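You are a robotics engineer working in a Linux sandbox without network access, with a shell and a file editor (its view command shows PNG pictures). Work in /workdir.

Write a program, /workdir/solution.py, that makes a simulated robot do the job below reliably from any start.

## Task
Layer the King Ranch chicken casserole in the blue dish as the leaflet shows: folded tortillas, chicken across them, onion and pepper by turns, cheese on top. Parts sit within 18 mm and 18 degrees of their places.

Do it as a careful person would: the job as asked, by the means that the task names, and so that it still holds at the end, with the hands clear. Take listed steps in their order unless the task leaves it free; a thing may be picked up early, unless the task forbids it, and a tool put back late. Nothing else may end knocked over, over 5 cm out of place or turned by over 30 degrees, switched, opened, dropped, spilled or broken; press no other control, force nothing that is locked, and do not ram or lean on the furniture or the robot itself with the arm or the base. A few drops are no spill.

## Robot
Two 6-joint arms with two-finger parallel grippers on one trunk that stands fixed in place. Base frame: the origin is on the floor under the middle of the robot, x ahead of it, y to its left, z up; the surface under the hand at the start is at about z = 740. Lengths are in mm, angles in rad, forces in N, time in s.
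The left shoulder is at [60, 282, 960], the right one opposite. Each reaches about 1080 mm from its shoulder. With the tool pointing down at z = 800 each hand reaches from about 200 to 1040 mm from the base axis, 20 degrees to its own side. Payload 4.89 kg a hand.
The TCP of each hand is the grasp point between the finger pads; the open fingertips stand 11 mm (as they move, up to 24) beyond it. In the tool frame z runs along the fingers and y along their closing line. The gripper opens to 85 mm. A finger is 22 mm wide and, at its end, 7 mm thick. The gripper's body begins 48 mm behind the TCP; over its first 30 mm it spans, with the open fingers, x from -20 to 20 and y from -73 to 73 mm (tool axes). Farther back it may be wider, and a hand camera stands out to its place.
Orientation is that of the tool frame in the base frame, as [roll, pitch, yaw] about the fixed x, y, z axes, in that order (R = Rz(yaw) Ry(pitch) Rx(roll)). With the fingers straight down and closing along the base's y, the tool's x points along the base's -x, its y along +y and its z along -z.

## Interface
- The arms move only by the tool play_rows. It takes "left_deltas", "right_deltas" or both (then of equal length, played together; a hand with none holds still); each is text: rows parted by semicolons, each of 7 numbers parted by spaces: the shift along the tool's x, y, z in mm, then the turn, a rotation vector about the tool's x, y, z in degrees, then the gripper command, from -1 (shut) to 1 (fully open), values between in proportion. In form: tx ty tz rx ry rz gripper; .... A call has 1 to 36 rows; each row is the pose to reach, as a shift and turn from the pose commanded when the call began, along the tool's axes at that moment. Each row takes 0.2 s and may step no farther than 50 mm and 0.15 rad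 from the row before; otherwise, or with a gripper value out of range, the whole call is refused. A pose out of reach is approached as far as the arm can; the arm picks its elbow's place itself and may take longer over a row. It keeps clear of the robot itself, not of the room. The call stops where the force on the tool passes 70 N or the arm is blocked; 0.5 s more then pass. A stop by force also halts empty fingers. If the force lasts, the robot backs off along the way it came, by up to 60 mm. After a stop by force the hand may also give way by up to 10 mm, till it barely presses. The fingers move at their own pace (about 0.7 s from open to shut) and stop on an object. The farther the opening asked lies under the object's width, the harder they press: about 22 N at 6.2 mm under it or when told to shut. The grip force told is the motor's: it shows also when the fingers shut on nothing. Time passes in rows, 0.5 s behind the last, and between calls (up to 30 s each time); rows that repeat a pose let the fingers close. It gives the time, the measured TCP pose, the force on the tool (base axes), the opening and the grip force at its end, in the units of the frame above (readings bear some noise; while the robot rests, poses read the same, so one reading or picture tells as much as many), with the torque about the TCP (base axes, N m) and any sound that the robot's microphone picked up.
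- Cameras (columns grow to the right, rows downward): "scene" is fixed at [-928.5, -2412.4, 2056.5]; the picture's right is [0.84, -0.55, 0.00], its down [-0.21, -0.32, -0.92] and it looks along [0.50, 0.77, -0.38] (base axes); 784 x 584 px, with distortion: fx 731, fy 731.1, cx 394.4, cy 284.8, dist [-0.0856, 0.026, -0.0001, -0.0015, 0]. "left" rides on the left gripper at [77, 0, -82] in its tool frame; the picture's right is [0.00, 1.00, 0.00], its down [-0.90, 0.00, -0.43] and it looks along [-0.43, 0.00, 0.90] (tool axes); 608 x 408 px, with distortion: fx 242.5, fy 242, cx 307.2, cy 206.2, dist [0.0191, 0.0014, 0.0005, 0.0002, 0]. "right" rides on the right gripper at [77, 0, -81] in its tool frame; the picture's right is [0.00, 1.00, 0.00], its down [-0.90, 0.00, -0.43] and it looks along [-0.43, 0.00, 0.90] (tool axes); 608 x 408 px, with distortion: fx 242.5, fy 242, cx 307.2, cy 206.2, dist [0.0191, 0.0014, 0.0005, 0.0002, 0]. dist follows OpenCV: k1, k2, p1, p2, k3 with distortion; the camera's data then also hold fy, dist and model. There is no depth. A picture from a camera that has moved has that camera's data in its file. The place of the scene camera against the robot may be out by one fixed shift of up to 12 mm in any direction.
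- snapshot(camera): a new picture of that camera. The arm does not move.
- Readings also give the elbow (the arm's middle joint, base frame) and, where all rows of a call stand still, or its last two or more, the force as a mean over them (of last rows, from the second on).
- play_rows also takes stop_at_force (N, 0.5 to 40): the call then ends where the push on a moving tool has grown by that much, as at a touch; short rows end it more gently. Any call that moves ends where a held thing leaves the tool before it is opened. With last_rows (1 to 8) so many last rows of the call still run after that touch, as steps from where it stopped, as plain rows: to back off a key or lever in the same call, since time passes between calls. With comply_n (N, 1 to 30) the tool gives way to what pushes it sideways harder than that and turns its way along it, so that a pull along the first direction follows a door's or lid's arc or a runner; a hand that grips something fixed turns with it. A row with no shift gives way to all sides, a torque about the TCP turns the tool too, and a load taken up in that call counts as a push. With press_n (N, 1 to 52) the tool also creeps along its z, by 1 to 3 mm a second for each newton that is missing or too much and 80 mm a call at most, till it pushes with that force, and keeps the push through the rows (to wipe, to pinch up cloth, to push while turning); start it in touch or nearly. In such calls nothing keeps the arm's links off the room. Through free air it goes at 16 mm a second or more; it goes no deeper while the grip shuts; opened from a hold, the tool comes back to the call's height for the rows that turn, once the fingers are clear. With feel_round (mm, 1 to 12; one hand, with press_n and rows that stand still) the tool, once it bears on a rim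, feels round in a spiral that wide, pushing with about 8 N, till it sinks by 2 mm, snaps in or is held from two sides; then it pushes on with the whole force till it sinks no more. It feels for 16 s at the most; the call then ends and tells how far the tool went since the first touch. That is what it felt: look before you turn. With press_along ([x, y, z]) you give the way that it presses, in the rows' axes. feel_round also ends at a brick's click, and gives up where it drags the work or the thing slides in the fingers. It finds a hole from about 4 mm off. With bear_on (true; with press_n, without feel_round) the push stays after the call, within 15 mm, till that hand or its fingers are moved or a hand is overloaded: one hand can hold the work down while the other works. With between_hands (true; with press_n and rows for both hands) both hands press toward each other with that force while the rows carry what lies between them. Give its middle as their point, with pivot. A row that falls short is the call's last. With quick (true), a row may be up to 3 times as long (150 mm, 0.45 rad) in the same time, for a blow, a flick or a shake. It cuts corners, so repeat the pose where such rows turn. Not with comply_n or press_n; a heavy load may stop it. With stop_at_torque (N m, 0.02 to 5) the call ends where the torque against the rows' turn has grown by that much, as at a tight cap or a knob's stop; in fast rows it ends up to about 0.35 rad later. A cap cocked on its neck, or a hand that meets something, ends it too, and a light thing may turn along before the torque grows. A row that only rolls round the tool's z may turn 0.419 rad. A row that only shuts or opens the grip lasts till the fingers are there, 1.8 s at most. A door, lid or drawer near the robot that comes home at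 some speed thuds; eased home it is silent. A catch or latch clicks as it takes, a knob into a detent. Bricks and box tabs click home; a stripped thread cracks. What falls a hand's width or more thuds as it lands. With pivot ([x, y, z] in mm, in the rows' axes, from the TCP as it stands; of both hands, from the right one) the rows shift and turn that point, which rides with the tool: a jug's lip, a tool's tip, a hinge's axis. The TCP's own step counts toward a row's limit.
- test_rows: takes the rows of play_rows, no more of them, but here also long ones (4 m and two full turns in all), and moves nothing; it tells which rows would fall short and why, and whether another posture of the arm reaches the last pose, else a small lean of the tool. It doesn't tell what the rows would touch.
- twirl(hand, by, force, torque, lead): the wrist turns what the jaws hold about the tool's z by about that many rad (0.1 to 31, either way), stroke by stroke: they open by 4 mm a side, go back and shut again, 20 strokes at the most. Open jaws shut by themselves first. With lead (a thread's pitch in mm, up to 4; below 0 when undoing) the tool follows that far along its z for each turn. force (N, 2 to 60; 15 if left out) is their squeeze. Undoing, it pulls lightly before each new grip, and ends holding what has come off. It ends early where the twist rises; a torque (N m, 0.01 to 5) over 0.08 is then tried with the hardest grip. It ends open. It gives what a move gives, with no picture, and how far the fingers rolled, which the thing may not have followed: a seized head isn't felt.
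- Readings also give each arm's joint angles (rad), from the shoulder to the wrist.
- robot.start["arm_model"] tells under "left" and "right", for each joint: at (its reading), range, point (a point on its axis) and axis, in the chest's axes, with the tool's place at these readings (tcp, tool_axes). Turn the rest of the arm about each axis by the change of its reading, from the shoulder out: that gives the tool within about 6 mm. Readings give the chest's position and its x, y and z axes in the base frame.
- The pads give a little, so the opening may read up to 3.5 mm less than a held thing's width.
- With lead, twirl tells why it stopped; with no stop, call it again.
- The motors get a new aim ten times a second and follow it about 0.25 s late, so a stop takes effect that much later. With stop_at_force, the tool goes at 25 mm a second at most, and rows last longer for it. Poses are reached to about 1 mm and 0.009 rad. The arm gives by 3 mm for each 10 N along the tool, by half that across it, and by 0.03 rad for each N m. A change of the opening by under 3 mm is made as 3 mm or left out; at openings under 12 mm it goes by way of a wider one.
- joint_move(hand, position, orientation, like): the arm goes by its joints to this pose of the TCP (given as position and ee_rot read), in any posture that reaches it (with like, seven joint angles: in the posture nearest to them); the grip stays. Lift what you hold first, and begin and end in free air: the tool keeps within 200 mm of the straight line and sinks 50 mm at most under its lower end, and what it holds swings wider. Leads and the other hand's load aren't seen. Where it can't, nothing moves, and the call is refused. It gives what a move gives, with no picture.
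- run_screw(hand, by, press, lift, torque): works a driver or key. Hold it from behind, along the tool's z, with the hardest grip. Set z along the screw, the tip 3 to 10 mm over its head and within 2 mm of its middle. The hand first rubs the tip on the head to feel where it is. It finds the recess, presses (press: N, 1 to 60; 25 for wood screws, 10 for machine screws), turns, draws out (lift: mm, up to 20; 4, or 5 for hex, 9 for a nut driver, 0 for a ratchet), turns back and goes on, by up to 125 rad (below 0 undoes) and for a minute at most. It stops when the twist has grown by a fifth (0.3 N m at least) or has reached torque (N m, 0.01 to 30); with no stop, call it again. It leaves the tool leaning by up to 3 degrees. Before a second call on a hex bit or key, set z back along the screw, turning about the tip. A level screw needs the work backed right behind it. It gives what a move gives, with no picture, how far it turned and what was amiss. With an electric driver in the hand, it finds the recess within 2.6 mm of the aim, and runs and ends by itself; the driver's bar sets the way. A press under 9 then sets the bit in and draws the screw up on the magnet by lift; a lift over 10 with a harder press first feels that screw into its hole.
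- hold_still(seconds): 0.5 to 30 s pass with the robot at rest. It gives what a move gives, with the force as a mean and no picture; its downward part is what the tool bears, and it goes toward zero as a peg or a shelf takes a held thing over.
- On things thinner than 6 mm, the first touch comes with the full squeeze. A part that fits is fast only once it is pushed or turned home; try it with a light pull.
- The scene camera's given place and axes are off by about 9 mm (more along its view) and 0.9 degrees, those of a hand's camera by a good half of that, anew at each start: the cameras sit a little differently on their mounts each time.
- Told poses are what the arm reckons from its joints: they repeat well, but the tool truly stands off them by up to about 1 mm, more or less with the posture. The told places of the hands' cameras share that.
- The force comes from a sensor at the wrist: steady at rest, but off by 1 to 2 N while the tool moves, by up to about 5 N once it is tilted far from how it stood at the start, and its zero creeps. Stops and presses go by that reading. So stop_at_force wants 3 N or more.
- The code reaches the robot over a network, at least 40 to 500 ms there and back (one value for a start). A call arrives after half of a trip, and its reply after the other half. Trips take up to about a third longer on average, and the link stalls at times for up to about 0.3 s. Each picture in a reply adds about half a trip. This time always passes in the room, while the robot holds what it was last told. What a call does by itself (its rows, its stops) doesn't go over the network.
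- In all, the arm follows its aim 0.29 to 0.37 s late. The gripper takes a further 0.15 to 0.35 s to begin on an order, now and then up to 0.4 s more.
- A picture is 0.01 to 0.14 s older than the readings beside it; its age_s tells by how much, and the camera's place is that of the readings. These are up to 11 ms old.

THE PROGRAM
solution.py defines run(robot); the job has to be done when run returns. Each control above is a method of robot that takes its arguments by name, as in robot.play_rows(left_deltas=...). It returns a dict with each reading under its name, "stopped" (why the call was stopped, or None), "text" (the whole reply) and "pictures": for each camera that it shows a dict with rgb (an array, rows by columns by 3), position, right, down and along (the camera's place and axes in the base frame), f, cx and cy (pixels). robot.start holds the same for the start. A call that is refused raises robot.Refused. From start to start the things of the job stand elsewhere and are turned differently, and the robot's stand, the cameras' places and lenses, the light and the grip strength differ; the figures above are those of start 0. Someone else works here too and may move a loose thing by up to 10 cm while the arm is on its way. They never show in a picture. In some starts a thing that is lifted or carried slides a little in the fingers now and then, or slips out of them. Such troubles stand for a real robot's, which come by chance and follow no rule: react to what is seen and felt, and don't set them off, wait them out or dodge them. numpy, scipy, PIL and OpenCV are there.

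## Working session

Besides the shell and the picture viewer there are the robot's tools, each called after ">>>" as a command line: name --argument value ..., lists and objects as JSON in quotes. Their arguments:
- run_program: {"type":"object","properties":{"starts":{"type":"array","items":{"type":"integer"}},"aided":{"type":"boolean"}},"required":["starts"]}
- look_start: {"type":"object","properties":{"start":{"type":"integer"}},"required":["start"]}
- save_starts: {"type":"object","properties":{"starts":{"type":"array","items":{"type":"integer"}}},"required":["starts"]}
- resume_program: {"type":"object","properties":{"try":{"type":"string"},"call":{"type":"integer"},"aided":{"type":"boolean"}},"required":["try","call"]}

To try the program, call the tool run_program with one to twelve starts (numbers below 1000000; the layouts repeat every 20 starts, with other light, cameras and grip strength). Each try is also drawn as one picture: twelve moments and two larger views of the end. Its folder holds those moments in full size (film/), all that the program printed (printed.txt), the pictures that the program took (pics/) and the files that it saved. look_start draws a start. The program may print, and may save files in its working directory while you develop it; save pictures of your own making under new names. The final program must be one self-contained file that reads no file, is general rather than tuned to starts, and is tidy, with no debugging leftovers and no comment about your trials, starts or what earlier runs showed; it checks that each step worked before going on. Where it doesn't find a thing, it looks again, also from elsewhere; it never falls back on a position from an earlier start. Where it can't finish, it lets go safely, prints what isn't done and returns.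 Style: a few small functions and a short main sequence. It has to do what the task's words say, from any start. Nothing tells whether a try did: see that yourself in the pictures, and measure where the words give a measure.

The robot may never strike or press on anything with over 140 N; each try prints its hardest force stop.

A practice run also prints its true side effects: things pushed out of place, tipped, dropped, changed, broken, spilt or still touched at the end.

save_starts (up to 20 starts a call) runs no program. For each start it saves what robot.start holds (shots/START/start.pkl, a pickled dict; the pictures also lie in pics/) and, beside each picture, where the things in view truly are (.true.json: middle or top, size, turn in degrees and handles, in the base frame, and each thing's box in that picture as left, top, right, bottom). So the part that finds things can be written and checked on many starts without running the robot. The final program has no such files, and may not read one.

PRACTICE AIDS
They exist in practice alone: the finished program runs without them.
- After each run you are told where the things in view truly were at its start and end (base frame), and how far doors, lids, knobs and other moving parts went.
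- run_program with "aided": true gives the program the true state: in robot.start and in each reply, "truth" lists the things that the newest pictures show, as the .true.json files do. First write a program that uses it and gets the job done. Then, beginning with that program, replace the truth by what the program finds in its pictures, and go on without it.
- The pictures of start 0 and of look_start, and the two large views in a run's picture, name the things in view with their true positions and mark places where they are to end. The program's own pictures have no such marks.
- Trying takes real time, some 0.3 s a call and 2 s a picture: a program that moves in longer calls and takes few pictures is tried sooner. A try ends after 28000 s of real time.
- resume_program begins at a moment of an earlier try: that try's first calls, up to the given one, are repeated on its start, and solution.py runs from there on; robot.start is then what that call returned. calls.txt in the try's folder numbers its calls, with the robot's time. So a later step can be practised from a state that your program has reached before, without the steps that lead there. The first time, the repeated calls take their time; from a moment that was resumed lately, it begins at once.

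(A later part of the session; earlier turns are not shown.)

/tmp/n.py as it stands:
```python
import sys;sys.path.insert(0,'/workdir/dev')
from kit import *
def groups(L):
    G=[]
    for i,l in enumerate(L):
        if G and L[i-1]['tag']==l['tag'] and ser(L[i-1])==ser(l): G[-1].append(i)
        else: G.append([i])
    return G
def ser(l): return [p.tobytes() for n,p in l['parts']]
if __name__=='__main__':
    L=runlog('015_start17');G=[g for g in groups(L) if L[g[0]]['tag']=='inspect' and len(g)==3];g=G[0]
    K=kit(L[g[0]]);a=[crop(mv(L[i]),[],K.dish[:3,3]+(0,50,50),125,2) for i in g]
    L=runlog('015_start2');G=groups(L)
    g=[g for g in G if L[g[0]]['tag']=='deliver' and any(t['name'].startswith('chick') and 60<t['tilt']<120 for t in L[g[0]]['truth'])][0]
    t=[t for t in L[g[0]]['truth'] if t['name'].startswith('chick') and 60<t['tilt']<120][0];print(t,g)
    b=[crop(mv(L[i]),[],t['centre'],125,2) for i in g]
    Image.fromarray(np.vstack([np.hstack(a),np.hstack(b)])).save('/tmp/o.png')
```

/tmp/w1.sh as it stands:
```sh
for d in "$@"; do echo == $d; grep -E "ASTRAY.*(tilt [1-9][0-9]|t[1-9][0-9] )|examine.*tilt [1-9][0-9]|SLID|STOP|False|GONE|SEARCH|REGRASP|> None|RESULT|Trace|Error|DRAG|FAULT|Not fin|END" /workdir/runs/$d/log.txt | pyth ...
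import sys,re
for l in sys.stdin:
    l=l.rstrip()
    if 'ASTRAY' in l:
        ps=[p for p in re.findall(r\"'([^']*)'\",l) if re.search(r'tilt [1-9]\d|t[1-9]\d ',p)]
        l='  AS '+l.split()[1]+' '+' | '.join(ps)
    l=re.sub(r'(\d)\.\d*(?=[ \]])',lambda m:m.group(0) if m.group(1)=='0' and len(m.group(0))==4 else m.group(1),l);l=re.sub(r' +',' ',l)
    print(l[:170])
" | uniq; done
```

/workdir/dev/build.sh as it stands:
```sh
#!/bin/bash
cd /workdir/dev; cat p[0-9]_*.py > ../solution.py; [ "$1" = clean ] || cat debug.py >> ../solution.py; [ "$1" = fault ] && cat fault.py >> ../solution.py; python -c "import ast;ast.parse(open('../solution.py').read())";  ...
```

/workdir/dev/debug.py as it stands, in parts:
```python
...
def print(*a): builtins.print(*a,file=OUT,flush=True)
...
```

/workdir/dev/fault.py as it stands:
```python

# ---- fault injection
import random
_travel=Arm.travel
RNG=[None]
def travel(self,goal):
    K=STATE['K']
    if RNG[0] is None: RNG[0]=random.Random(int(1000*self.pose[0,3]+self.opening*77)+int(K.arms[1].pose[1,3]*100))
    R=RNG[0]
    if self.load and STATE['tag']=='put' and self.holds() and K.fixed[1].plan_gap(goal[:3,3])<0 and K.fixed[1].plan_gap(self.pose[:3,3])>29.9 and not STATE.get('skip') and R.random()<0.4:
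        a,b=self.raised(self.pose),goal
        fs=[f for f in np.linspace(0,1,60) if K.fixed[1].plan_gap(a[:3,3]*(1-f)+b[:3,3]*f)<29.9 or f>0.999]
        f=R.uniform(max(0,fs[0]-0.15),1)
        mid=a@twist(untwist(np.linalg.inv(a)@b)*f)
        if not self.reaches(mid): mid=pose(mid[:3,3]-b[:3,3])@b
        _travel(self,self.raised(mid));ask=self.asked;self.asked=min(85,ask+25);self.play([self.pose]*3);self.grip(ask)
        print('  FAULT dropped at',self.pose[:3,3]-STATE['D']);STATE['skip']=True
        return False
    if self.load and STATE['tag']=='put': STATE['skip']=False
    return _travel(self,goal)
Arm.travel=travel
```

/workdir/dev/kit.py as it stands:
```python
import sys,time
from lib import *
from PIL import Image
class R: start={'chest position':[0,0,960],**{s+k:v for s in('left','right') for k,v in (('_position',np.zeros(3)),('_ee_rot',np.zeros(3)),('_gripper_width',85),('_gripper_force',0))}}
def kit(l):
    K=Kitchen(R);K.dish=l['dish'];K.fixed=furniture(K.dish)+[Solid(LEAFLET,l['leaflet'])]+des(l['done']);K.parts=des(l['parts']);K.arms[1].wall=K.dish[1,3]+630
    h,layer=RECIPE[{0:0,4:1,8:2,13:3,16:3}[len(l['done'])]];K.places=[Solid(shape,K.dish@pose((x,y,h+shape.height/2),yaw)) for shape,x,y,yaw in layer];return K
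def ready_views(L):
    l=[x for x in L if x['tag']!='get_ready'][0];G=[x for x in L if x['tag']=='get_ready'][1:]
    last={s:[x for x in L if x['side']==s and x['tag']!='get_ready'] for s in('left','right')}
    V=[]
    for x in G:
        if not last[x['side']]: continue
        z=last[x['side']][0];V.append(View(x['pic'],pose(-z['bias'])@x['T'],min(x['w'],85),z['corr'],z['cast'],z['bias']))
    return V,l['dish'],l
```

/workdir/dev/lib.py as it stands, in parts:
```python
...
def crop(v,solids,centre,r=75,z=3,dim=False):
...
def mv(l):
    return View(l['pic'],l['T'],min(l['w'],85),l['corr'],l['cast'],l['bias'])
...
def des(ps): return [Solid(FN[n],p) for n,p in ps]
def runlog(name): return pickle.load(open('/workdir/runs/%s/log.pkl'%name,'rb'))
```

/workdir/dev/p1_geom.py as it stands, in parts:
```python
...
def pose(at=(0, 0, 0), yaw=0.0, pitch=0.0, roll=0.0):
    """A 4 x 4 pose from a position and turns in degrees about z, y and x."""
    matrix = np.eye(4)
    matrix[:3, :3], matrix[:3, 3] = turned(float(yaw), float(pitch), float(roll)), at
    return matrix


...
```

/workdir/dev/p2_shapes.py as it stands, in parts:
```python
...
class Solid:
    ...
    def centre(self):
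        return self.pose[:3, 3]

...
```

View /tmp/m.png

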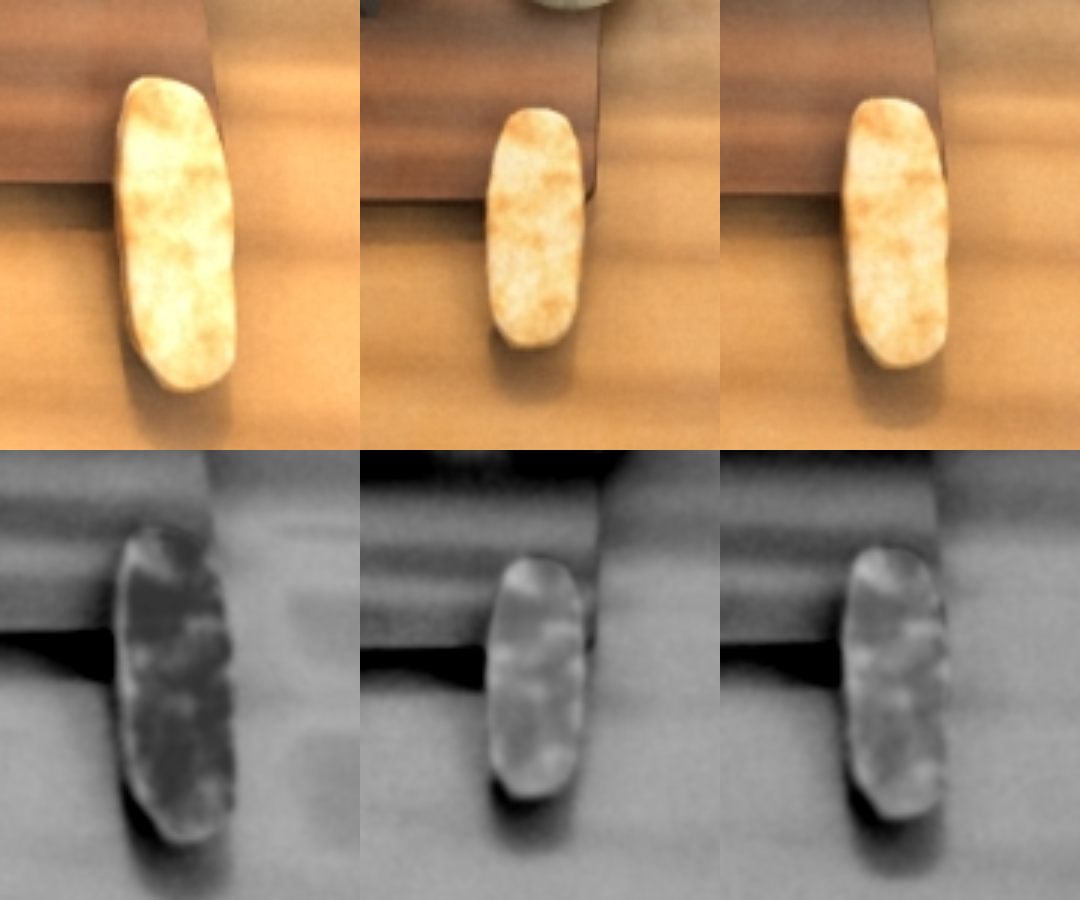

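```bash
cd /workdir/dev; ./build.sh
```

```text
1373 ../solution.py
```

>>> run_program --starts '[169,173,175,179]' --aided true

```text
start 169: the program ran to its end; ended at 1376 s after 563 calls; force stops 0; side effects: none; picture: runs/044_start169/film.png
truly, at the start (base frame, mm): folded tortilla middle [615.0, 195.0, 761.0], turned -90.0 degrees; folded tortilla middle [615.0, 275.0, 761.0], turned -90.0 degrees; folded tortilla middle [818.0, 186.0, 761.0], turned -92.0 degrees; folded tortilla middle [897.0, 321.0, 755.0], turned 0.0 degrees; chicken piece middle [563.0, -257.0, 763.0], turned 160.0 degrees; chicken piece middle [660.0, -286.0, 763.0], turned -90.0 degrees; chicken piece middle [740.0, -286.0, 763.0], turned -90.0 degrees; chicken piece middle [858.0, -279.0, 763.0], turned 111.0 degrees; half onion slice middle [595.0, -447.0, 759.0], turned 29.0 degrees; half onion slice middle [700.0, -426.0, 761.0], turned -21.0 degrees; half onion slice middle [892.0, -431.0, 756.0], turned -18.0 degrees; green pepper strip middle [551.0, 404.0, 752.0], turned -159.0 degrees; red pepper strip middle [778.0, 392.0, 758.0], turned -167.0 degrees; cheese slice middle [771.0, -32.0, 759.0], turned -85.0 degrees; cheese slice middle [769.0, -153.0, 759.0], turned -87.0 degrees; cheese slice middle [835.0, -138.0, 759.0], turned -90.0 degrees
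truly, at the end (base frame, mm): folded tortilla middle [631.0, 3.0, 769.0], turned -90.0 degrees; folded tortilla middle [631.0, -122.0, 769.0], turned -91.0 degrees; folded tortilla middle [630.0, 64.0, 769.0], turned -91.0 degrees; folded tortilla middle [630.0, -61.0, 769.0], turned -90.0 degrees; chicken piece middle [662.0, -93.0, 785.0], turned 92.0 degrees; chicken piece middle [596.0, -92.0, 785.0], turned -90.0 degrees; chicken piece middle [596.0, 31.0, 785.0], turned -90.0 degrees; chicken piece middle [665.0, 31.0, 785.0], turned 89.0 degrees; half onion slice middle [631.0, -128.0, 801.0], turned -89.0 degrees; half onion slice middle [631.0, 65.0, 801.0], turned -90.0 degrees; half onion slice middle [631.0, -32.0, 801.0], turned -90.0 degrees; green pepper strip middle [631.0, 18.0, 801.0], turned -91.0 degrees; red pepper strip middle [632.0, -78.0, 801.0], turned -90.0 degrees; cheese slice middle [630.0, -31.0, 813.0], turned -90.0 degrees; cheese slice middle [631.0, 58.0, 813.0], turned -90.0 degrees; cheese slice middle [630.0, -118.0, 813.0], turned -90.0 degrees

start 173: the program ran to its end; ended at 1765 s after 610 calls; force stops 0; side effects: none; picture: runs/044_start173/film.png
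truly, at the start (base frame, mm): folded tortilla middle [615.0, 245.0, 761.0], turned -90.0 degrees; folded tortilla middle [615.0, 325.0, 761.0], turned -90.0 degrees; folded tortilla middle [785.0, 245.0, 761.0], turned -90.0 degrees; folded tortilla middle [896.0, 371.0, 755.0], turned 0.0 degrees; chicken piece middle [533.0, -207.0, 763.0], turned -13.0 degrees; chicken piece middle [660.0, -236.0, 763.0], turned -90.0 degrees; chicken piece middle [740.0, -236.0, 763.0], turned -90.0 degrees; chicken piece middle [856.0, -237.0, 763.0], turned 176.0 degrees; half onion slice middle [543.0, -398.0, 758.0], turned -121.0 degrees; half onion slice middle [689.0, -399.0, 758.0], turned -157.0 degrees; half onion slice middle [840.0, -327.0, 761.0], turned -40.0 degrees; green pepper strip middle [640.0, 452.0, 752.0], turned 169.0 degrees; red pepper strip middle [745.0, 405.0, 761.0], turned -104.0 degrees; cheese slice middle [804.0, 159.0, 759.0], turned 137.0 degrees; cheese slice middle [792.0, 33.0, 759.0], turned -84.0 degrees; cheese slice middle [823.0, -151.0, 759.0], turned 79.0 degrees
truly, at the end (base frame, mm): folded tortilla middle [631.0, 51.0, 769.0], turned -90.0 degrees; folded tortilla middle [643.0, 114.0, 769.0], turned -90.0 degrees; folded tortilla middle [631.0, -74.0, 769.0], turned -90.0 degrees; folded tortilla middle [631.0, -13.0, 769.0], turned -90.0 degrees; chicken piece middle [665.0, 83.0, 785.0], turned -90.0 degrees; chicken piece middle [596.0, 82.0, 785.0], turned -90.0 degrees; chicken piece middle [664.0, -42.0, 785.0], turned -90.0 degrees; chicken piece middle [596.0, -41.0, 785.0], turned -89.0 degrees; half onion slice middle [632.0, 20.0, 801.0], turned -90.0 degrees; half onion slice middle [632.0, -77.0, 801.0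], turned -89.0 degrees; half onion slice middle [630.0, 120.0, 801.0], turned -89.0 degrees; green pepper strip middle [629.0, 66.0, 801.0], turned -90.0 degrees; red pepper strip middle [631.0, -29.0, 801.0], turned -90.0 degrees; cheese slice middle [629.0, 19.0, 813.0], turned 90.0 degrees; cheese slice middle [630.0, -68.0, 813.0], turned -90.0 degrees; cheese slice middle [630.0, 108.0, 813.0], turned 90.0 degrees

start 175: the program ran to its end; ended at 1470 s after 568 calls; force stops 0; side effects: none; picture: runs/044_start175/film.png
truly, at the start (base frame, mm): folded tortilla middle [565.0, 245.0, 761.0], turned -90.0 degrees; folded tortilla middle [565.0, 325.0, 761.0], turned -90.0 degrees; folded tortilla middle [735.0, 245.0, 761.0], turned -90.0 degrees; folded tortilla middle [735.0, 325.0, 761.0], turned -90.0 degrees; chicken piece middle [492.0, -264.0, 763.0], turned -179.0 degrees; chicken piece middle [610.0, -236.0, 763.0], turned -90.0 degrees; chicken piece middle [690.0, -236.0, 763.0], turned -90.0 degrees; chicken piece middle [781.0, -211.0, 763.0], turned -123.0 degrees; half onion slice middle [507.0, -379.0, 761.0], turned -47.0 degrees; half onion slice middle [642.0, -379.0, 761.0], turned -173.0 degrees; half onion slice middle [768.0, -348.0, 761.0], turned -90.0 degrees; green pepper strip middle [516.0, 435.0, 758.0], turned 17.0 degrees; red pepper strip middle [768.0, 424.0, 759.0], turned 50.0 degrees; cheese slice middle [732.0, 149.0, 759.0], turned -41.0 degrees; cheese slice middle [785.0, 34.0, 759.0], turned 32.0 degrees; cheese slice middle [739.0, -75.0, 759.0], turned -99.0 degrees
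truly, at the end (base frame, mm): folded tortilla middle [580.0, -11.0, 769.0], turned -90.0 degrees; folded tortilla middle [580.0, 113.0, 769.0], turned -90.0 degrees; folded tortilla middle [580.0, 54.0, 769.0], turned -90.0 degrees; folded tortilla middle [580.0, -75.0, 769.0], turned -88.0 degrees; chicken piece middle [544.0, -42.0, 785.0], turned -89.0 degrees; chicken piece middle [544.0, 81.0, 785.0], turned -90.0 degrees; chicken piece middle [613.0, 81.0, 785.0], turned 91.0 degrees; chicken piece middle [615.0, -40.0, 785.0], turned -88.0 degrees; half onion slice middle [580.0, 116.0, 801.0], turned -91.0 degrees; half onion slice middle [579.0, 20.0, 801.0], turned -90.0 degrees; half onion slice middle [581.0, -79.0, 801.0], turned -90.0 degrees; green pepper strip middle [578.0, 70.0, 801.0], turned -90.0 degrees; red pepper strip middle [579.0, -31.0, 801.0], turned -92.0 degrees; cheese slice middle [580.0, -69.0, 813.0], turned -90.0 degrees; cheese slice middle [579.0, 109.0, 813.0], turned 90.0 degrees; cheese slice middle [581.0, 19.0, 813.0], turned -90.0 degrees

start 179: the program ran to its end; ended at 1108 s after 462 calls; force stops 0; side effects: none; picture: runs/044_start179/film.png
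truly, at the start (base frame, mm): folded tortilla middle [615.0, 195.0, 761.0], turned -90.0 degrees; folded tortilla middle [615.0, 275.0, 761.0], turned -90.0 degrees; folded tortilla middle [820.0, 173.0, 761.0], turned -100.0 degrees; folded tortilla middle [785.0, 275.0, 761.0], turned -90.0 degrees; chicken piece middle [537.0, -285.0, 763.0], turned -107.0 degrees; chicken piece middle [660.0, -286.0, 763.0], turned -90.0 degrees; chicken piece middle [740.0, -286.0, 763.0], turned -90.0 degrees; chicken piece middle [820.0, -286.0, 763.0], turned -90.0 degrees; half onion slice middle [551.0, -441.0, 761.0], turned 46.0 degrees; half onion slice middle [665.0, -413.0, 761.0], turned -166.0 degrees; half onion slice middle [793.0, -399.0, 761.0], turned 82.0 degrees; green pepper strip middle [575.0, 377.0, 761.0], turned -104.0 degrees; red pepper strip middle [759.0, 377.0, 761.0], turned -9.0 degrees; cheese slice middle [770.0, 39.0, 759.0], turned -96.0 degrees; cheese slice middle [793.0, -56.0, 759.0], turned 154.0 degrees; cheese slice middle [873.0, -165.0, 759.0], turned -95.0 degrees
truly, at the end (base frame, mm): folded tortilla middle [631.0, -62.0, 769.0], turned -91.0 degrees; folded tortilla middle [630.0, -124.0, 769.0], turned -90.0 degrees; folded tortilla middle [631.0, 2.0, 769.0], turned -90.0 degrees; folded tortilla middle [631.0, 63.0, 769.0], turned -90.0 degrees; chicken piece middle [664.0, 32.0, 785.0], turned -90.0 degrees; chicken piece middle [664.0, -92.0, 785.0], turned -91.0 degrees; chicken piece middle [597.0, -92.0, 785.0], turned -90.0 degrees; chicken piece middle [596.0, 32.0, 785.0], turned -89.0 degrees; half onion slice middle [632.0, -30.0, 801.0], turned -89.0 degrees; half onion slice middle [630.0, -127.0, 801.0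], turned -89.0 degrees; half onion slice middle [631.0, 66.0, 801.0], turned -90.0 degrees; green pepper strip middle [630.0, 18.0, 801.0], turned -90.0 degrees; red pepper strip middle [630.0, -78.0, 801.0], turned -90.0 degrees; cheese slice middle [629.0, -30.0, 813.0], turned -91.0 degrees; cheese slice middle [630.0, -118.0, 813.0], turned 90.0 degrees; cheese slice middle [631.0, 58.0, 813.0], turned -90.0 degrees
```

```bash
cd /workdir/runs; bash /tmp/w1.sh 044_start169 044_start173 044_start175 044_start179
```

```text
== 044_start169
#97 t=226 examine tortilla@[267 351 753] y90 t19 0.97 err [ 0 -0 -1] tilt 22
 STOP 100 drag stopped in row 14 (left hand): the force on the tool changed by as muc [898.6, 322.1, 786] [1.6, -0.3, 1] 0 26.5
 DRAG True tortilla@[289 364 753] y90 t19 cpu 3
 plan 1 tortilla@[ -0 -32 769] y-0 t0 -> None cpu 2
 plan 1 tortilla@[ -0 -32 769] y-0 t0 -> None cpu 4
 STOP 117 drag stopped in row 15 (left hand): the force on the tool changed by as muc [907.6, 324.8, 777] [0.7, -0.3, 1] 0 24.9
 DRAG True tortilla@[301 354 746] y90 t2 cpu 2
 STOP 134 drag stopped in row 15 (left hand): the force on the tool changed by as muc [931.5, 324.0, 777] [1.1, 0.0, 1] 0 22.9
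 DRAG True tortilla@[326 353 745] y90 t2 cpu 1
 pick False last 0.19 4.7
#278 t=628 examine green pepper@[-78 434 750] y-158 t90 1 err [ 0 -0 -1] tilt 90
 AS True onion@[ 30 -138 784] y-179 t89 0.73 err [ 29 -234 -16] tilt 0
 plan 1 onion@[ -0 -98 801] y-0 t0 -> None cpu 9
 AS None onion@[ 260 -400 754] y79 t24 0.98 err [-1 0 -1] tilt 25
#317 t=735 examine GONE onion@[ 30 -138 784] y-179 t89 None None
 plan 1 onion@[ -0 -98 801] y-0 t0 -> None cpu 9
 AS None onion@[ 260 -399 754] y78 t24 0.98 err [-1 0 -1] tilt 25
#337 t=797 examine GONE onion@[ 30 -138 784] y-179 t89 None None
 plan 1 onion@[ -0 -98 801] y-0 t0 -> None cpu 10
 AS None onion@[ 260 -399 754] y78 t24 0.98 err [-2 0 -1] tilt 25
#357 t=859 examine GONE onion@[ 30 -138 784] y-179 t89 None None
 plan 1 onion@[ -0 -98 801] y-0 t0 -> None cpu 10
 AS None onion@[ 261 -400 753] y78 t24 0.98 err [-1 -0 -2] tilt 25
#377 t=924 examine GONE onion@[ 30 -138 784] y-179 t89 None None
 plan 1 onion@[ -0 -98 801] y-0 t0 -> None cpu 11
 AS None onion@[ 260 -400 754] y78 t24 0.98 err [-1 -0 -1] tilt 25
#397 t=986 examine GONE onion@[ 30 -138 784] y-179 t89 None None
#425 t=1082 examine onion@[ -35 -416 756] y121 t16 0.98 err [-0 -0 -2] tilt 15
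#446 t=1133 examine red pepper@[148 422 756 ] y-77 t15 0.97 err [-0 -0 -2 ] tilt 14
 inhand err [-2 1 -3] yaw -0 tilt 2 0 SLID
#467 t=1187 examine onion@[ 261 -400 753 ] y75 t24 1 err [-0 -0 -3 ] tilt 25
 STOP 470 drag stopped in row 9 (right hand): the force on the tool changed by as muc [891.9, -432.0, 790] [0.2, 0.6, 1] 0 26.6
 AS None onion@[ 262 -424 751] y69 t18 0.98 err [-0 -0 -2] tilt 19
 DRAG True onion@[ 261 -425 753 ] y75 t24 cpu 4
#484 t=1228 examine onion@[ 262 -424 751] y69 t19 1 err [-0 -0 -2] tilt 19
RESULT worst 5 []
END t=1376 cpu=499
== 044_start173
 SLIDE seen [12 0 0]
 inhand err [-12 -1 5] yaw -0 tilt 20 20 SLID
 STOP 48 put stopped in row 14 (left hand): the force on the tool changed by as muc [641.5, 104.1, 797] [0.7, -0.6, 0] 47 7.3
#80 t=230 examine tortilla@[267 350 753] y90 t18 0.98 err [ 1 0 -1] tilt 22
 STOP 83 drag stopped in row 14 (left hand): the force on the tool changed by as muc [897.0, 370.2, 787] [0.5, -0.9, 1] 0 19.2
 AS None tortilla@[279 350 747] y90 t10 0.93 err [-1 0 0] tilt 0
 DRAG True tortilla@[292 350 753] y90 t18 cpu 2
 plan 1 tortilla@[ -0 -32 769] y-0 t0 -> None cpu 3
 STOP 120 drag stopped in row 17 (left hand): the force on the tool changed by as muc [908.6, 369.6, 777] [0.0, -0.1, 1] 0 18.5
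 AS None tortilla@[301 338 747] y90 t10 0.99 err [-1 0 0] tilt 0
 DRAG True tortilla@[301 338 747] y90 t10 cpu 2
 STOP 137 drag stopped in row 16 (left hand): the force on the tool changed by as muc [931.2, 357.4, 777] [-0.2, -0.3, 1] 0 20.8
 AS None tortilla@[325 339 747] y90 t10 1 err [-0 0 0] tilt 0
 DRAG True tortilla@[326 338 747] y90 t10 cpu 2
 STOP 157 pick stopped in row 3 (left hand): the held thing left the tool; the comman [951.5, 358.0, 789] [-1.1, -1.0, 0] 44 0.0
 STOP 171 drag stopped in row 15 (left hand): the force on the tool changed by as muc [957.9, 358.2, 777] [-0.3, -0.1, 0] 0 19.9
 DRAG True tortilla@[328 364 746] y90 t1 cpu 1
 AS None chicken@[ 102 -248 774] y93 t10 0.92 err [-7 7 11] tilt 0
 SEARCH [0, 4, 3, 1, 1, 3]
 inhand err [0 0 5] yaw -1 tilt 5 5 SLID
#339 t=905 examine green pepper@[ 10 431 751 ] y169 t89 0.96 err [ 0 0 -1 ] tilt 90
 AS True onion@[ -19 -138 785] y-179 t89 0.74 err [ -19 -238 -15] tilt 0
 plan 1 onion@[ -0 -98 801 ] y-0 t0 -> None cpu 18
 AS True onion@[ -18 -138 785] y-179 t90 0.72 err [ -18 -238 -15] tilt 0
#380 t=1054 examine GONE onion@[ -19 -138 785] y-179 t89 None None
 plan 1 onion@[ -0 -98 801 ] y-0 t0 -> None cpu 20
 AS True onion@[ -19 -138 785] y-179 t89 0.74 err [ -19 -238 -15] tilt 0
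#400 t=1128 examine GONE onion@[ -18 -138 785] y-179 t90 None None
 plan 1 onion@[ -0 -98 801 ] y-0 t0 -> None cpu 21
#420 t=1204 examine GONE onion@[ -19 -138 785] y-179 t89 None None
 plan 1 onion@[ -0 -98 801 ] y-0 t0 -> None cpu 23
#440 t=1278 examine GONE onion@[ -19 -138 785] y-179 t89 None None
 plan 1 onion@[ -0 -98 801 ] y-0 t0 -> None cpu 19
 AS True onion@[ -18 -133 797] y175 t86 0.72 err [ -18 -233 -3] tilt 0
 AS None green pepper@[ 7 324 765 ] y-4 t85 0.89 err [-1 -6 4 ] tilt 0
#460 t=1352 examine GONE onion@[ -19 -138 785] y-179 t89 None None
 inhand err [-2 3 2] yaw -0 tilt 0 0 SLID
#488 t=1460 examine onion@[ 58 -418 756] y-65 t20 1 err [-0 1 -1] tilt 19
#530 t=1570 examine onion@[ -87 -417 755] y-26 t27 1 err [-0 1 -2] tilt 28
RESULT worst 13 ['tortilla 13 0 0']
END t=1765 cpu=557
== 044_start175
 SLIDE seen [15 0 0]
 inhand err [-15 0 1] yaw -0 tilt 15 15 SLID
 STOP 68 put stopped in row 12 (left hand): the force on the tool changed by as muc [592.8, -65.6, 800] [-1.0, -0.4, 0] 47 8.5
 plan 1 tortilla@[ 0 -96 769] y0 t0 -> None cpu 18
 plan 1 tortilla@[ 0 -96 769] y0 t0 -> None cpu 20
 STOP 84 drag stopped in row 16 (right hand): the force on the tool changed by as mu [593.2, -72.8, 799] [-0.1, -0.1, 1] 0 29.1
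 DRAG True tortilla@[ 0 -96 769] y2 t1 cpu 47
 SEARCH [0, 3, 3, 1, 1, 3]
 AS None chicken@[ 147 -110 770] y72 t15 0.73 err [-54 120 7] tilt 0
 SEARCH [0, 3, 4, 1, 1, 3]
 inhand err [-0 -0 7] yaw -0 tilt 5 5 SLID
 STOP 215 put stopped in row 12 (right hand): the force on the tool changed by as mu [611.1, 81.8, 808] [0.5, -0.1, 1] 43 9.6
 AS None chicken@[ 148 -110 768] y72 t15 0.78 err [112 -50 -16] tilt 0
 SEARCH [0, 3, 3, 1, 1, 3]
 SEARCH [0, 4, 3, 1, 1, 3]
 STOP 332 put stopped in row 5 (right hand): the held thing left the tool; the comma [498.8, -236.6, 871] [0.3, -0.7, 0] 40 0.1
 AS None chicken@[ 149 -111 767] y72 t13 0.75 err [113 -51 -17] tilt 0
 SEARCH [0, 4, 3, 1, 1, 3]
#418 t=1126 examine green pepper@[-64 414 755] y101 t30 0.94 err [-0 -1 -2] tilt 28
 pick False last 0.21 8.4
#468 t=1245 examine red pepper@[188 403 756] y133 t38 0.91 err [-0 -0 -2] tilt 33
RESULT worst 3 []
END t=1470 cpu=456
== 044_start179
 AS True onion@[ 17 -147 780] y1 t25 0.76 err [-17 236 19] tilt 0
#232 t=503 examine GONE onion@[ 5 -147 779] y-0 t25 None None
 plan 1 onion@[ -0 -98 801 ] y-0 t0 -> None cpu 14
 AS True onion@[ 17 -147 780] y2 t25 0.75 err [-16 235 19] tilt 0
#252 t=566 examine GONE onion@[ 17 -147 780] y1 t25 None None
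 plan 1 onion@[ -0 -98 801 ] y-0 t0 -> None cpu 16
 AS True onion@[ 16 -146 780] y2 t28 0.75 err [-18 236 19] tilt 0
#272 t=630 examine GONE onion@[ 17 -147 780] y2 t25 None None
 plan 1 onion@[ -0 -98 801 ] y-0 t0 -> None cpu 13
 AS True onion@[ 25 -147 777] y0 t30 0.73 err [ -9 235 16] tilt 0
#292 t=694 examine GONE onion@[ 16 -146 780] y2 t28 None None
 plan 1 onion@[ -0 -98 801 ] y-0 t0 -> None cpu 10
 AS True onion@[ 17 -146 780] y2 t27 0.77 err [-16 236 19] tilt 0
#312 t=756 examine GONE onion@[ 25 -147 777] y0 t30 None None
#382 t=936 examine onion@[ -78 -411 757 ] y138 t17 1 err [ 0 -0 -4 ] tilt 18
RESULT worst 3 []
END t=1108 cpu=481
```

```bash
cat > /tmp/e2.py <<'EOF'
import sys;sys.path.insert(0,'/workdir/dev')
from kit import *
rows=[]
for run,name,at in (('044_start169','onion',(30,-138)),('044_start173','onion',(-19,-138)),('044_start179','onion',(17,-147)),('044_start175','chicken',(147,-110))):
    L=runlog(run)
    for i,l in enumerate(L):
        if l['dish'] is None: continue
        ph=[p for p in des(l['parts']) if p.shape.name==name and np.linalg.norm(p.centre[:2]-l['dish'][:2,3]-at)<4]
        if ph: break
    print(run,i,[ (L[k]['tag'],L[k]['n']) for k in range(i-4,i+1)])
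    rows.append(np.hstack([crop(mv(L[k]),ph,ph[0].centre,r=65,z=3)[:, :] for k in range(i-4,i)]))
im=np.vstack(rows);Image.fromarray(im).save('/tmp/m.png')
EOF
python3 /tmp/e2.py
```

```text
044_start169 109 [('inspect', 290), ('inspect', 292), ('inspect', 294), ('inspect', 296), ('examine', 299)]
044_start173 135 [('inspect', 353), ('inspect', 355), ('inspect', 357), ('inspect', 359), ('examine', 362)]
044_start179 88 [('inspect', 226), ('inspect', 228), ('inspect', 230), ('inspect', 232), ('examine', 234)]
044_start175 74 [('inspect', 176), ('inspect', 178), ('inspect', 180), ('inspect', 182), ('search', 184)]
```

View /tmp/m.png

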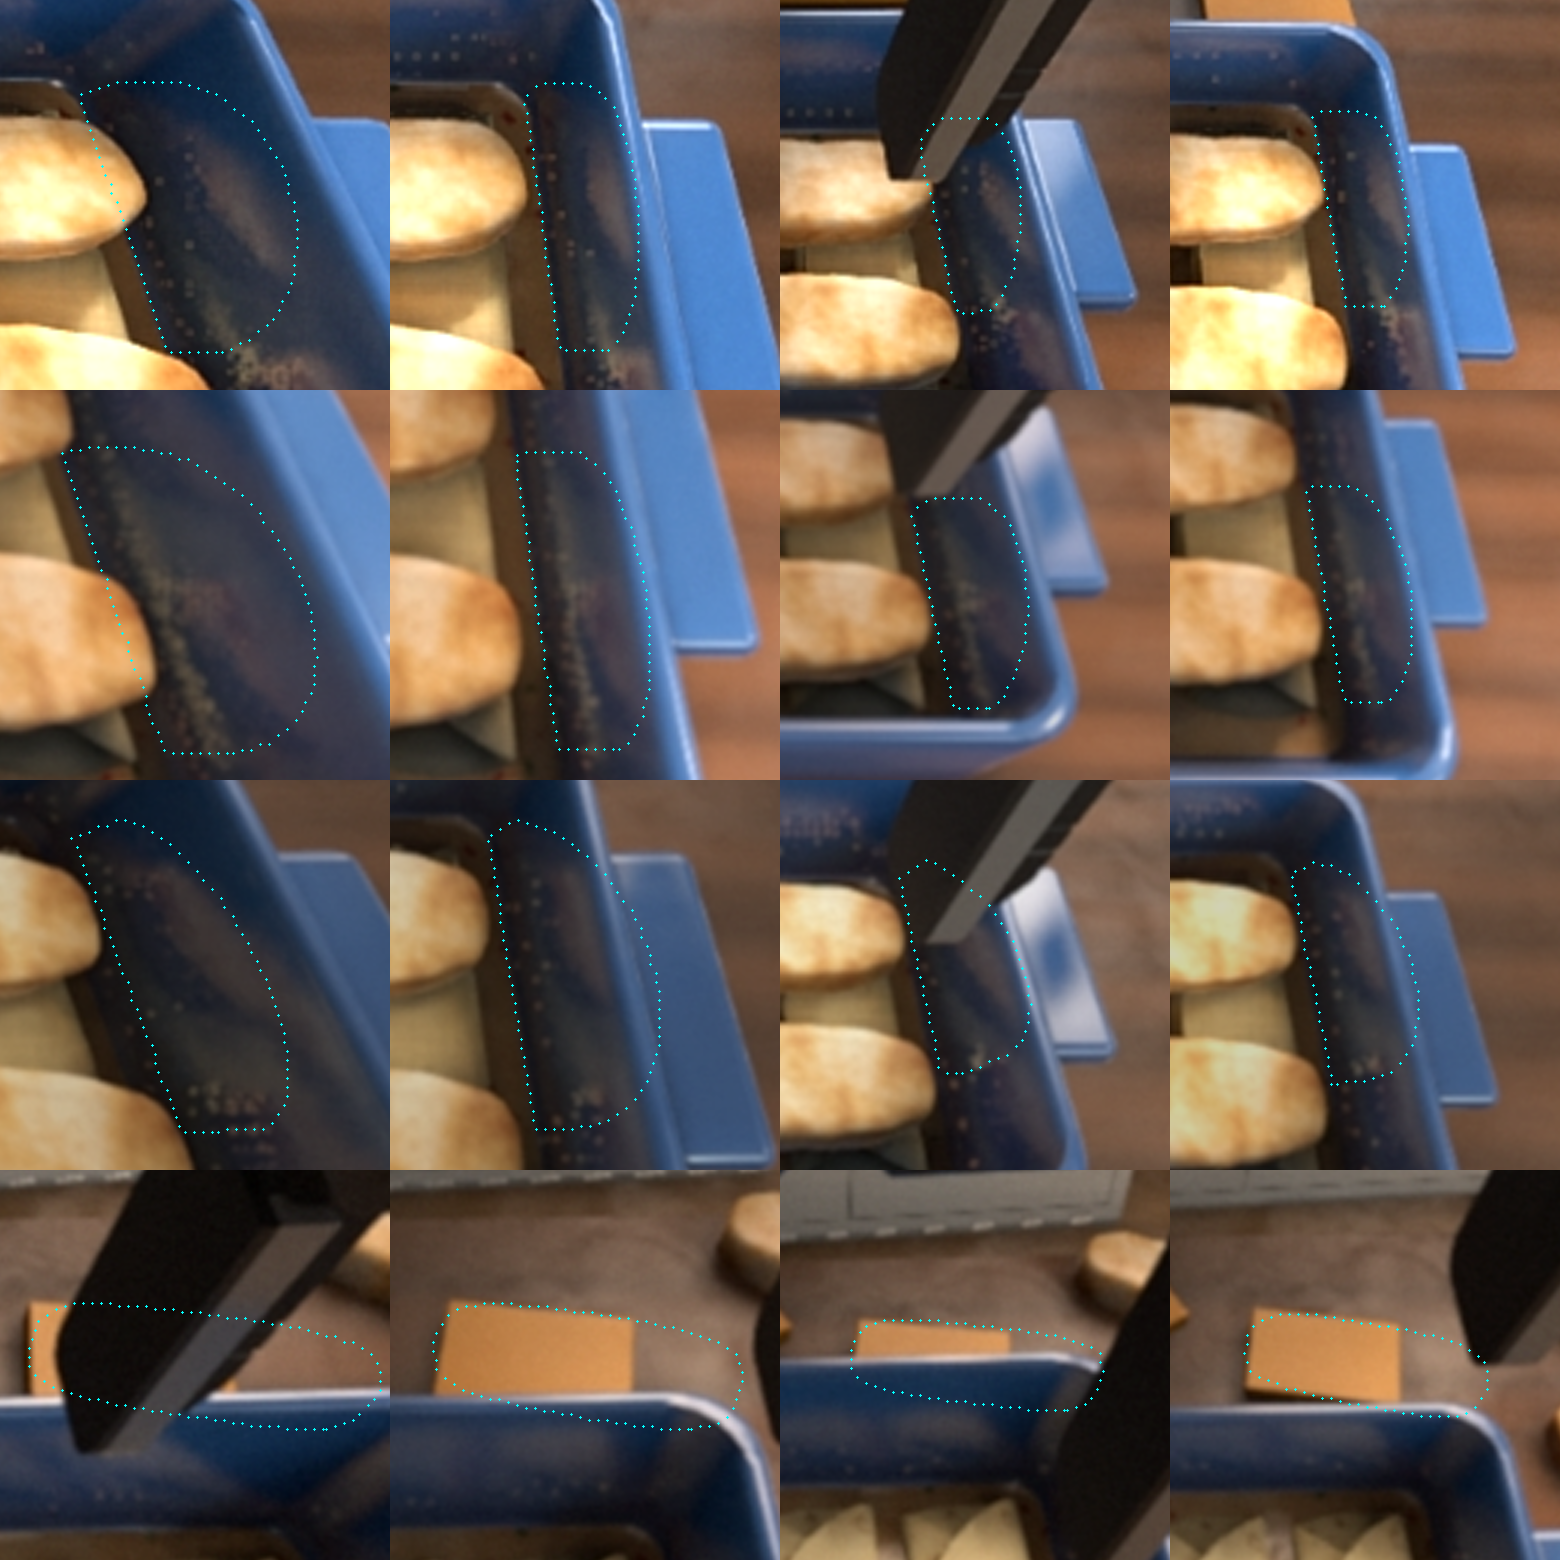

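```bash
cd /workdir/runs; ls */log.pkl | wc -l; ls -d */log.pkl | cut -d/ -f1 | tr '\n' ' '; du -shc */log.pkl | tail -1; free -g | head -2; nproc; cat /tmp/l4.py /tmp/a4.py /tmp/c7.py | head -120
```

```text
99
008_start21 008_start23 009_start10 009_start11 009_start12 009_start13 009_start14 009_start16 009_start18 009_start2 009_start4 009_start5 009_start7 009_start9 010_start0 010_start2 010_start7 011_start1 011_start10 011_start11 011_start12 011_start13 011_start14 011_start16 011_start3 011_start4 011_start5 011_start8 011_start9 012_start13 012_start5 012_start6 012_start9 013_start13 013_start9 014_start15 014_start17 014_start18 014_start19 015_start15 015_start17 015_start2 015_start7 016_start13 016_start9 017_start24 017_start25 017_start26 017_start28 017_start29 017_start30 017_start31 017_start33 018_start20 018_start22 018_start27 018_start32 018_start35 018_start37 019_start22 019_start37 020_start27 020_start32 020_start35 020_start37 021_start53 022_start41 022_start43 022_start45 022_start49 022_start54 022_start56 023_start45 023_start65 025_start104 025_start106 031_start106 032_start104 032_start56 033_start106 034_start12 034_start7 035_start111 035_start113 035_start121 035_start123 035_start125 035_start128 035_start129 035_start130 035_start134 035_start136 040_start159 041_start140 041_start159 044_start169 044_start173 044_start175 044_start179 8.8G	total
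               total        used        free      shared  buff/cache   available
Mem:               3           0           2           0           0           3
2
# astray notes (inside and outside) over logged inspections: list false finds
import sys;sys.path.insert(0,'/workdir/dev');sys.path.insert(0,'/tmp')
from kit import *
from n import groups
import glob,os
from multiprocessing import Pool
def one(name):
    out=[]
    try: L=runlog(name)
    except Exception: return out
    G=[g for g in groups(L) if len(g)>2 and L[g[0]]['tag']=='inspect' and L[g[0]].get('leaflet') is not None and L[g[0]]['truth']]
    for g in G[:4]:
        l=L[g[0]];K=kit(l);V=[mv(L[i]) for i in g];msg=[]
        T=[t for i in g for t in L[i]['truth'] if t['name'] in KIND]
        for inside in (True,False):
            for p in K.note(V,K.dish[:3,3],280,inside=inside,astray=True):
                if not any(KIND[t['name']] is p.shape and np.linalg.norm(p.centre-t['centre'])<14 for t in T): msg.append('EXTRA %s %s t%.0f'%(p.shape.name[:7],p.centre-K.dish[:3,3],tilt(p.pose)))
        for t in L[g[-1]]['truth']:
            if KIND.get(t['name']) in [p.shape for p in K.places] and K.fixed[1].plan_gap(np.array(t['centre']))<29 and not any(p.shape is KIND[t['name']] and np.linalg.norm(p.centre-t['centre'])<10 for p in K.parts):
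                msg.append('MISS %s %s t%d'%(t['name'][:7],np.array(t['centre'])-K.dish[:3,3],t['tilt']))
        out.append((name,l['n'],len(g),msg))
    return out
names=sorted(os.path.basename(p) for pat in sys.argv[1:] for p in glob.glob('/workdir/runs/'+pat))
with Pool(2) as P_: R=sum(P_.map(one,names,1),[])
print(len(R),'inspections',sum(bool(r[3]) for r in R),'bad')
for r in R:
    if r[3]: print(*r[:3],' | '.join(r[3])[:210])
# replay all inspections: compare with the truth
import sys;sys.path.insert(0,'/workdir/dev');sys.path.insert(0,'/tmp')
from kit import *
from n import groups
import glob,os
from multiprocessing import Pool
def one(name):
    out=[]
    try: L=runlog(name)
    except Exception: return out
    for g in groups(L):
        l=L[g[0]]
        if l['tag']!='inspect' or l.get('leaflet') is None or not l['truth']: continue
        K=kit(l);V=[mv(L[i]) for i in g];ast=len(g)>2
        T=[t for t in L[g[-1]]['truth'] if t['name'] in KIND and KIND[t['name']] in [p.shape for p in K.places] and K.fixed[1].plan_gap(np.array(t['centre']))<15]
        F=K.note(V,K.dish[:3,3],280,inside=True,astray=ast)
        F=[p for p in K.parts if K.in_dish(p)];msg=[]
        for t in T:
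            c=[p for p in F if p.shape is KIND[t['name']] and np.linalg.norm(p.centre-t['centre'])<7 and abs(tilt(p.pose)-min(t['tilt'],180-t['tilt']))<10]
            if c: F.remove(c[0])
            else: msg.append('MISS %s %s t%d'%(t['name'][:7],np.array(t['centre'])-K.dish[:3,3],t['tilt']))
        for p in F: msg.append('EXTRA %s %s t%.0f %.2f'%(p.shape.name[:7],p.centre-K.dish[:3,3],tilt(p.pose),getattr(p,'sure',-1)))
        out.append((name,l['n'],len(g),msg))
    return out
names=sorted(os.path.basename(p) for pat in sys.argv[1:] for p in glob.glob('/workdir/runs/'+pat))
with Pool(2) as P_: R=sum(P_.map(one,names,1),[])
print(len(R),'inspections',sum(bool(r[3]) for r in R),'bad')
for r in R:
    if r[3]: print(*r[:3],' | '.join(r[3])[:210])
import sys,os;os.environ['OMP_NUM_THREADS']=os.environ['OPENBLAS_NUM_THREADS']='1';sys.path.insert(0,'/workdir/dev')
import lib,glob,pickle
from kit import *
cv2.setNumThreads(1)
from multiprocessing import Pool
def one(name):
    try:
        L=runlog(name);V,dish,l=ready_views(L);K=kit(l)
    except Exception as e: return name,None
    T={}
    for x in [x for x in L if x['tag']=='get_ready']:
        for t in x['truth'] or []:
            if t['name'] in KIND and not any(u['name']==t['name'] and np.linalg.norm(np.subtract(u['centre'],t['centre']))<8 for u in T.values()): T[len(T)]=t
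    keep={};_c=lib.choose
    def choose(f,e,*a):
        keep['f']=f;return _c(f,e,*a)
    lib.choose=choose
    K.parts=[];t0=time.process_time();found=K.note(V,K.dish[:3,3],700);lib.choose=_c
    S={id(p):s for s,p in keep['f']}
    def match(p,t): return KIND[t['name']] is p.shape and np.linalg.norm(p.centre-t['centre'])<14
    out=[]
    for t in T.values():
        s=max([s for s,p in keep['f'] if match(p,t)],default=0);ok=any(match(p,t) for p in found)
        riv=max([(s2,p.shape.name) for s2,p in keep['f'] if p.shape is not KIND[t['name']] and np.linalg.norm(p.centre-t['centre'])<40],default=(0,''))
        if s<0.8 or not ok or riv[0]>s-0.1: out.append('%s%s t%d %.2f (%s %.2f)'%('' if ok else 'MISS ',KIND[t['name']].name,t['tilt'],s,riv[1],riv[0]))
    out+=['PHANTOM %s %s t%.0f %.2f'%(p.shape.name,(p.centre-dish[:3,3]).round(),tilt(p.pose),S[id(p)]) for p in found if not any(match(p,t) for t in T.values())]
    free=max([(s,p.shape.name) for s,p in keep['f'] if not K.in_dish(p) and not any(np.linalg.norm(p.centre-t['centre'])<55 for t in T.values())],default=(0,''))
    return name,'%d/%d cpu %.0f free %.2f %s | '%(len(found),len(T),time.process_time()-t0,*free)+'; '.join(out)
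names=sorted({os.path.basename(os.path.dirname(f)) for g in sys.argv[1:] for f in glob.glob('/workdir/runs/%s/log.pkl'%g)})
last={n.split('start')[1]:n for n in names}
with Pool(os.cpu_count()) as P:
    for n,r in P.imap(one,sorted(last.values())): print(n,r,flush=True)
```

```bash
mkdir -p /tmp/ch; cat /tmp/n.py | head -30; cat > /tmp/mk.py <<'EOF'
import sys;sys.path.insert(0,'/workdir/dev');sys.path.insert(0,'/tmp')
from kit import *
from n import groups
names=sorted({os.path.basename(os.path.dirname(f)) for f in glob.glob('/workdir/runs/*/log.pkl')})
last={}
for n in names:
    if not n.startswith(('031','032','033','040')): last[n.split('start')[1]]=n
for n in sorted(last.values()):
    try:
        L=runlog(n);V,dish,l=ready_views(L);K=kit(l)
    except Exception as e: print(n,'skip',repr(e)[:50]);continue
    z=[x for x in L if x['side']=='right' and x['tag']!='get_ready']
    if not z: continue
    z=z[0];G=[dict(x,T=pose(-z['bias'])@x['T'],corr=z['corr'],cast=z['cast'],bias=z['bias']) for x in [x for x in L if x['tag']=='get_ready'][1:] if x['side']=='right']
    sets=[('sweep',G)]
    for g in groups(L):
        x=L[g[0]]
        if x['tag'] in('examine','pick') and len(x['done'])==4 and len(g) in(1,3): sets.append((x['tag'],[L[i] for i in g]))
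    pickle.dump(dict(sets=sets,dish=dish,leaflet=l['leaflet']),open('/tmp/ch/%s.pkl'%n,'wb'))
EOF
python3 /tmp/mk.py; ls /tmp/ch | wc -l; du -sh /tmp/ch
```

```text
import sys;sys.path.insert(0,'/workdir/dev')
from kit import *
def groups(L):
    G=[]
    for i,l in enumerate(L):
        if G and L[i-1]['tag']==l['tag'] and ser(L[i-1])==ser(l): G[-1].append(i)
        else: G.append([i])
    return G
def ser(l): return [p.tobytes() for n,p in l['parts']]
if __name__=='__main__':
    L=runlog('015_start17');G=[g for g in groups(L) if L[g[0]]['tag']=='inspect' and len(g)==3];g=G[0]
    K=kit(L[g[0]]);a=[crop(mv(L[i]),[],K.dish[:3,3]+(0,50,50),125,2) for i in g]
    L=runlog('015_start2');G=groups(L)
    g=[g for g in G if L[g[0]]['tag']=='deliver' and any(t['name'].startswith('chick') and 60<t['tilt']<120 for t in L[g[0]]['truth'])][0]
    t=[t for t in L[g[0]]['truth'] if t['name'].startswith('chick') and 60<t['tilt']<120][0];print(t,g)
    b=[crop(mv(L[i]),[],t['centre'],125,2) for i in g]
    Image.fromarray(np.vstack([np.hstack(a),np.hstack(b)])).save('/tmp/o.png')
008_start21 skip KeyError('side')
008_start23 skip KeyError('side')
57
1.1G	/tmp/ch
```

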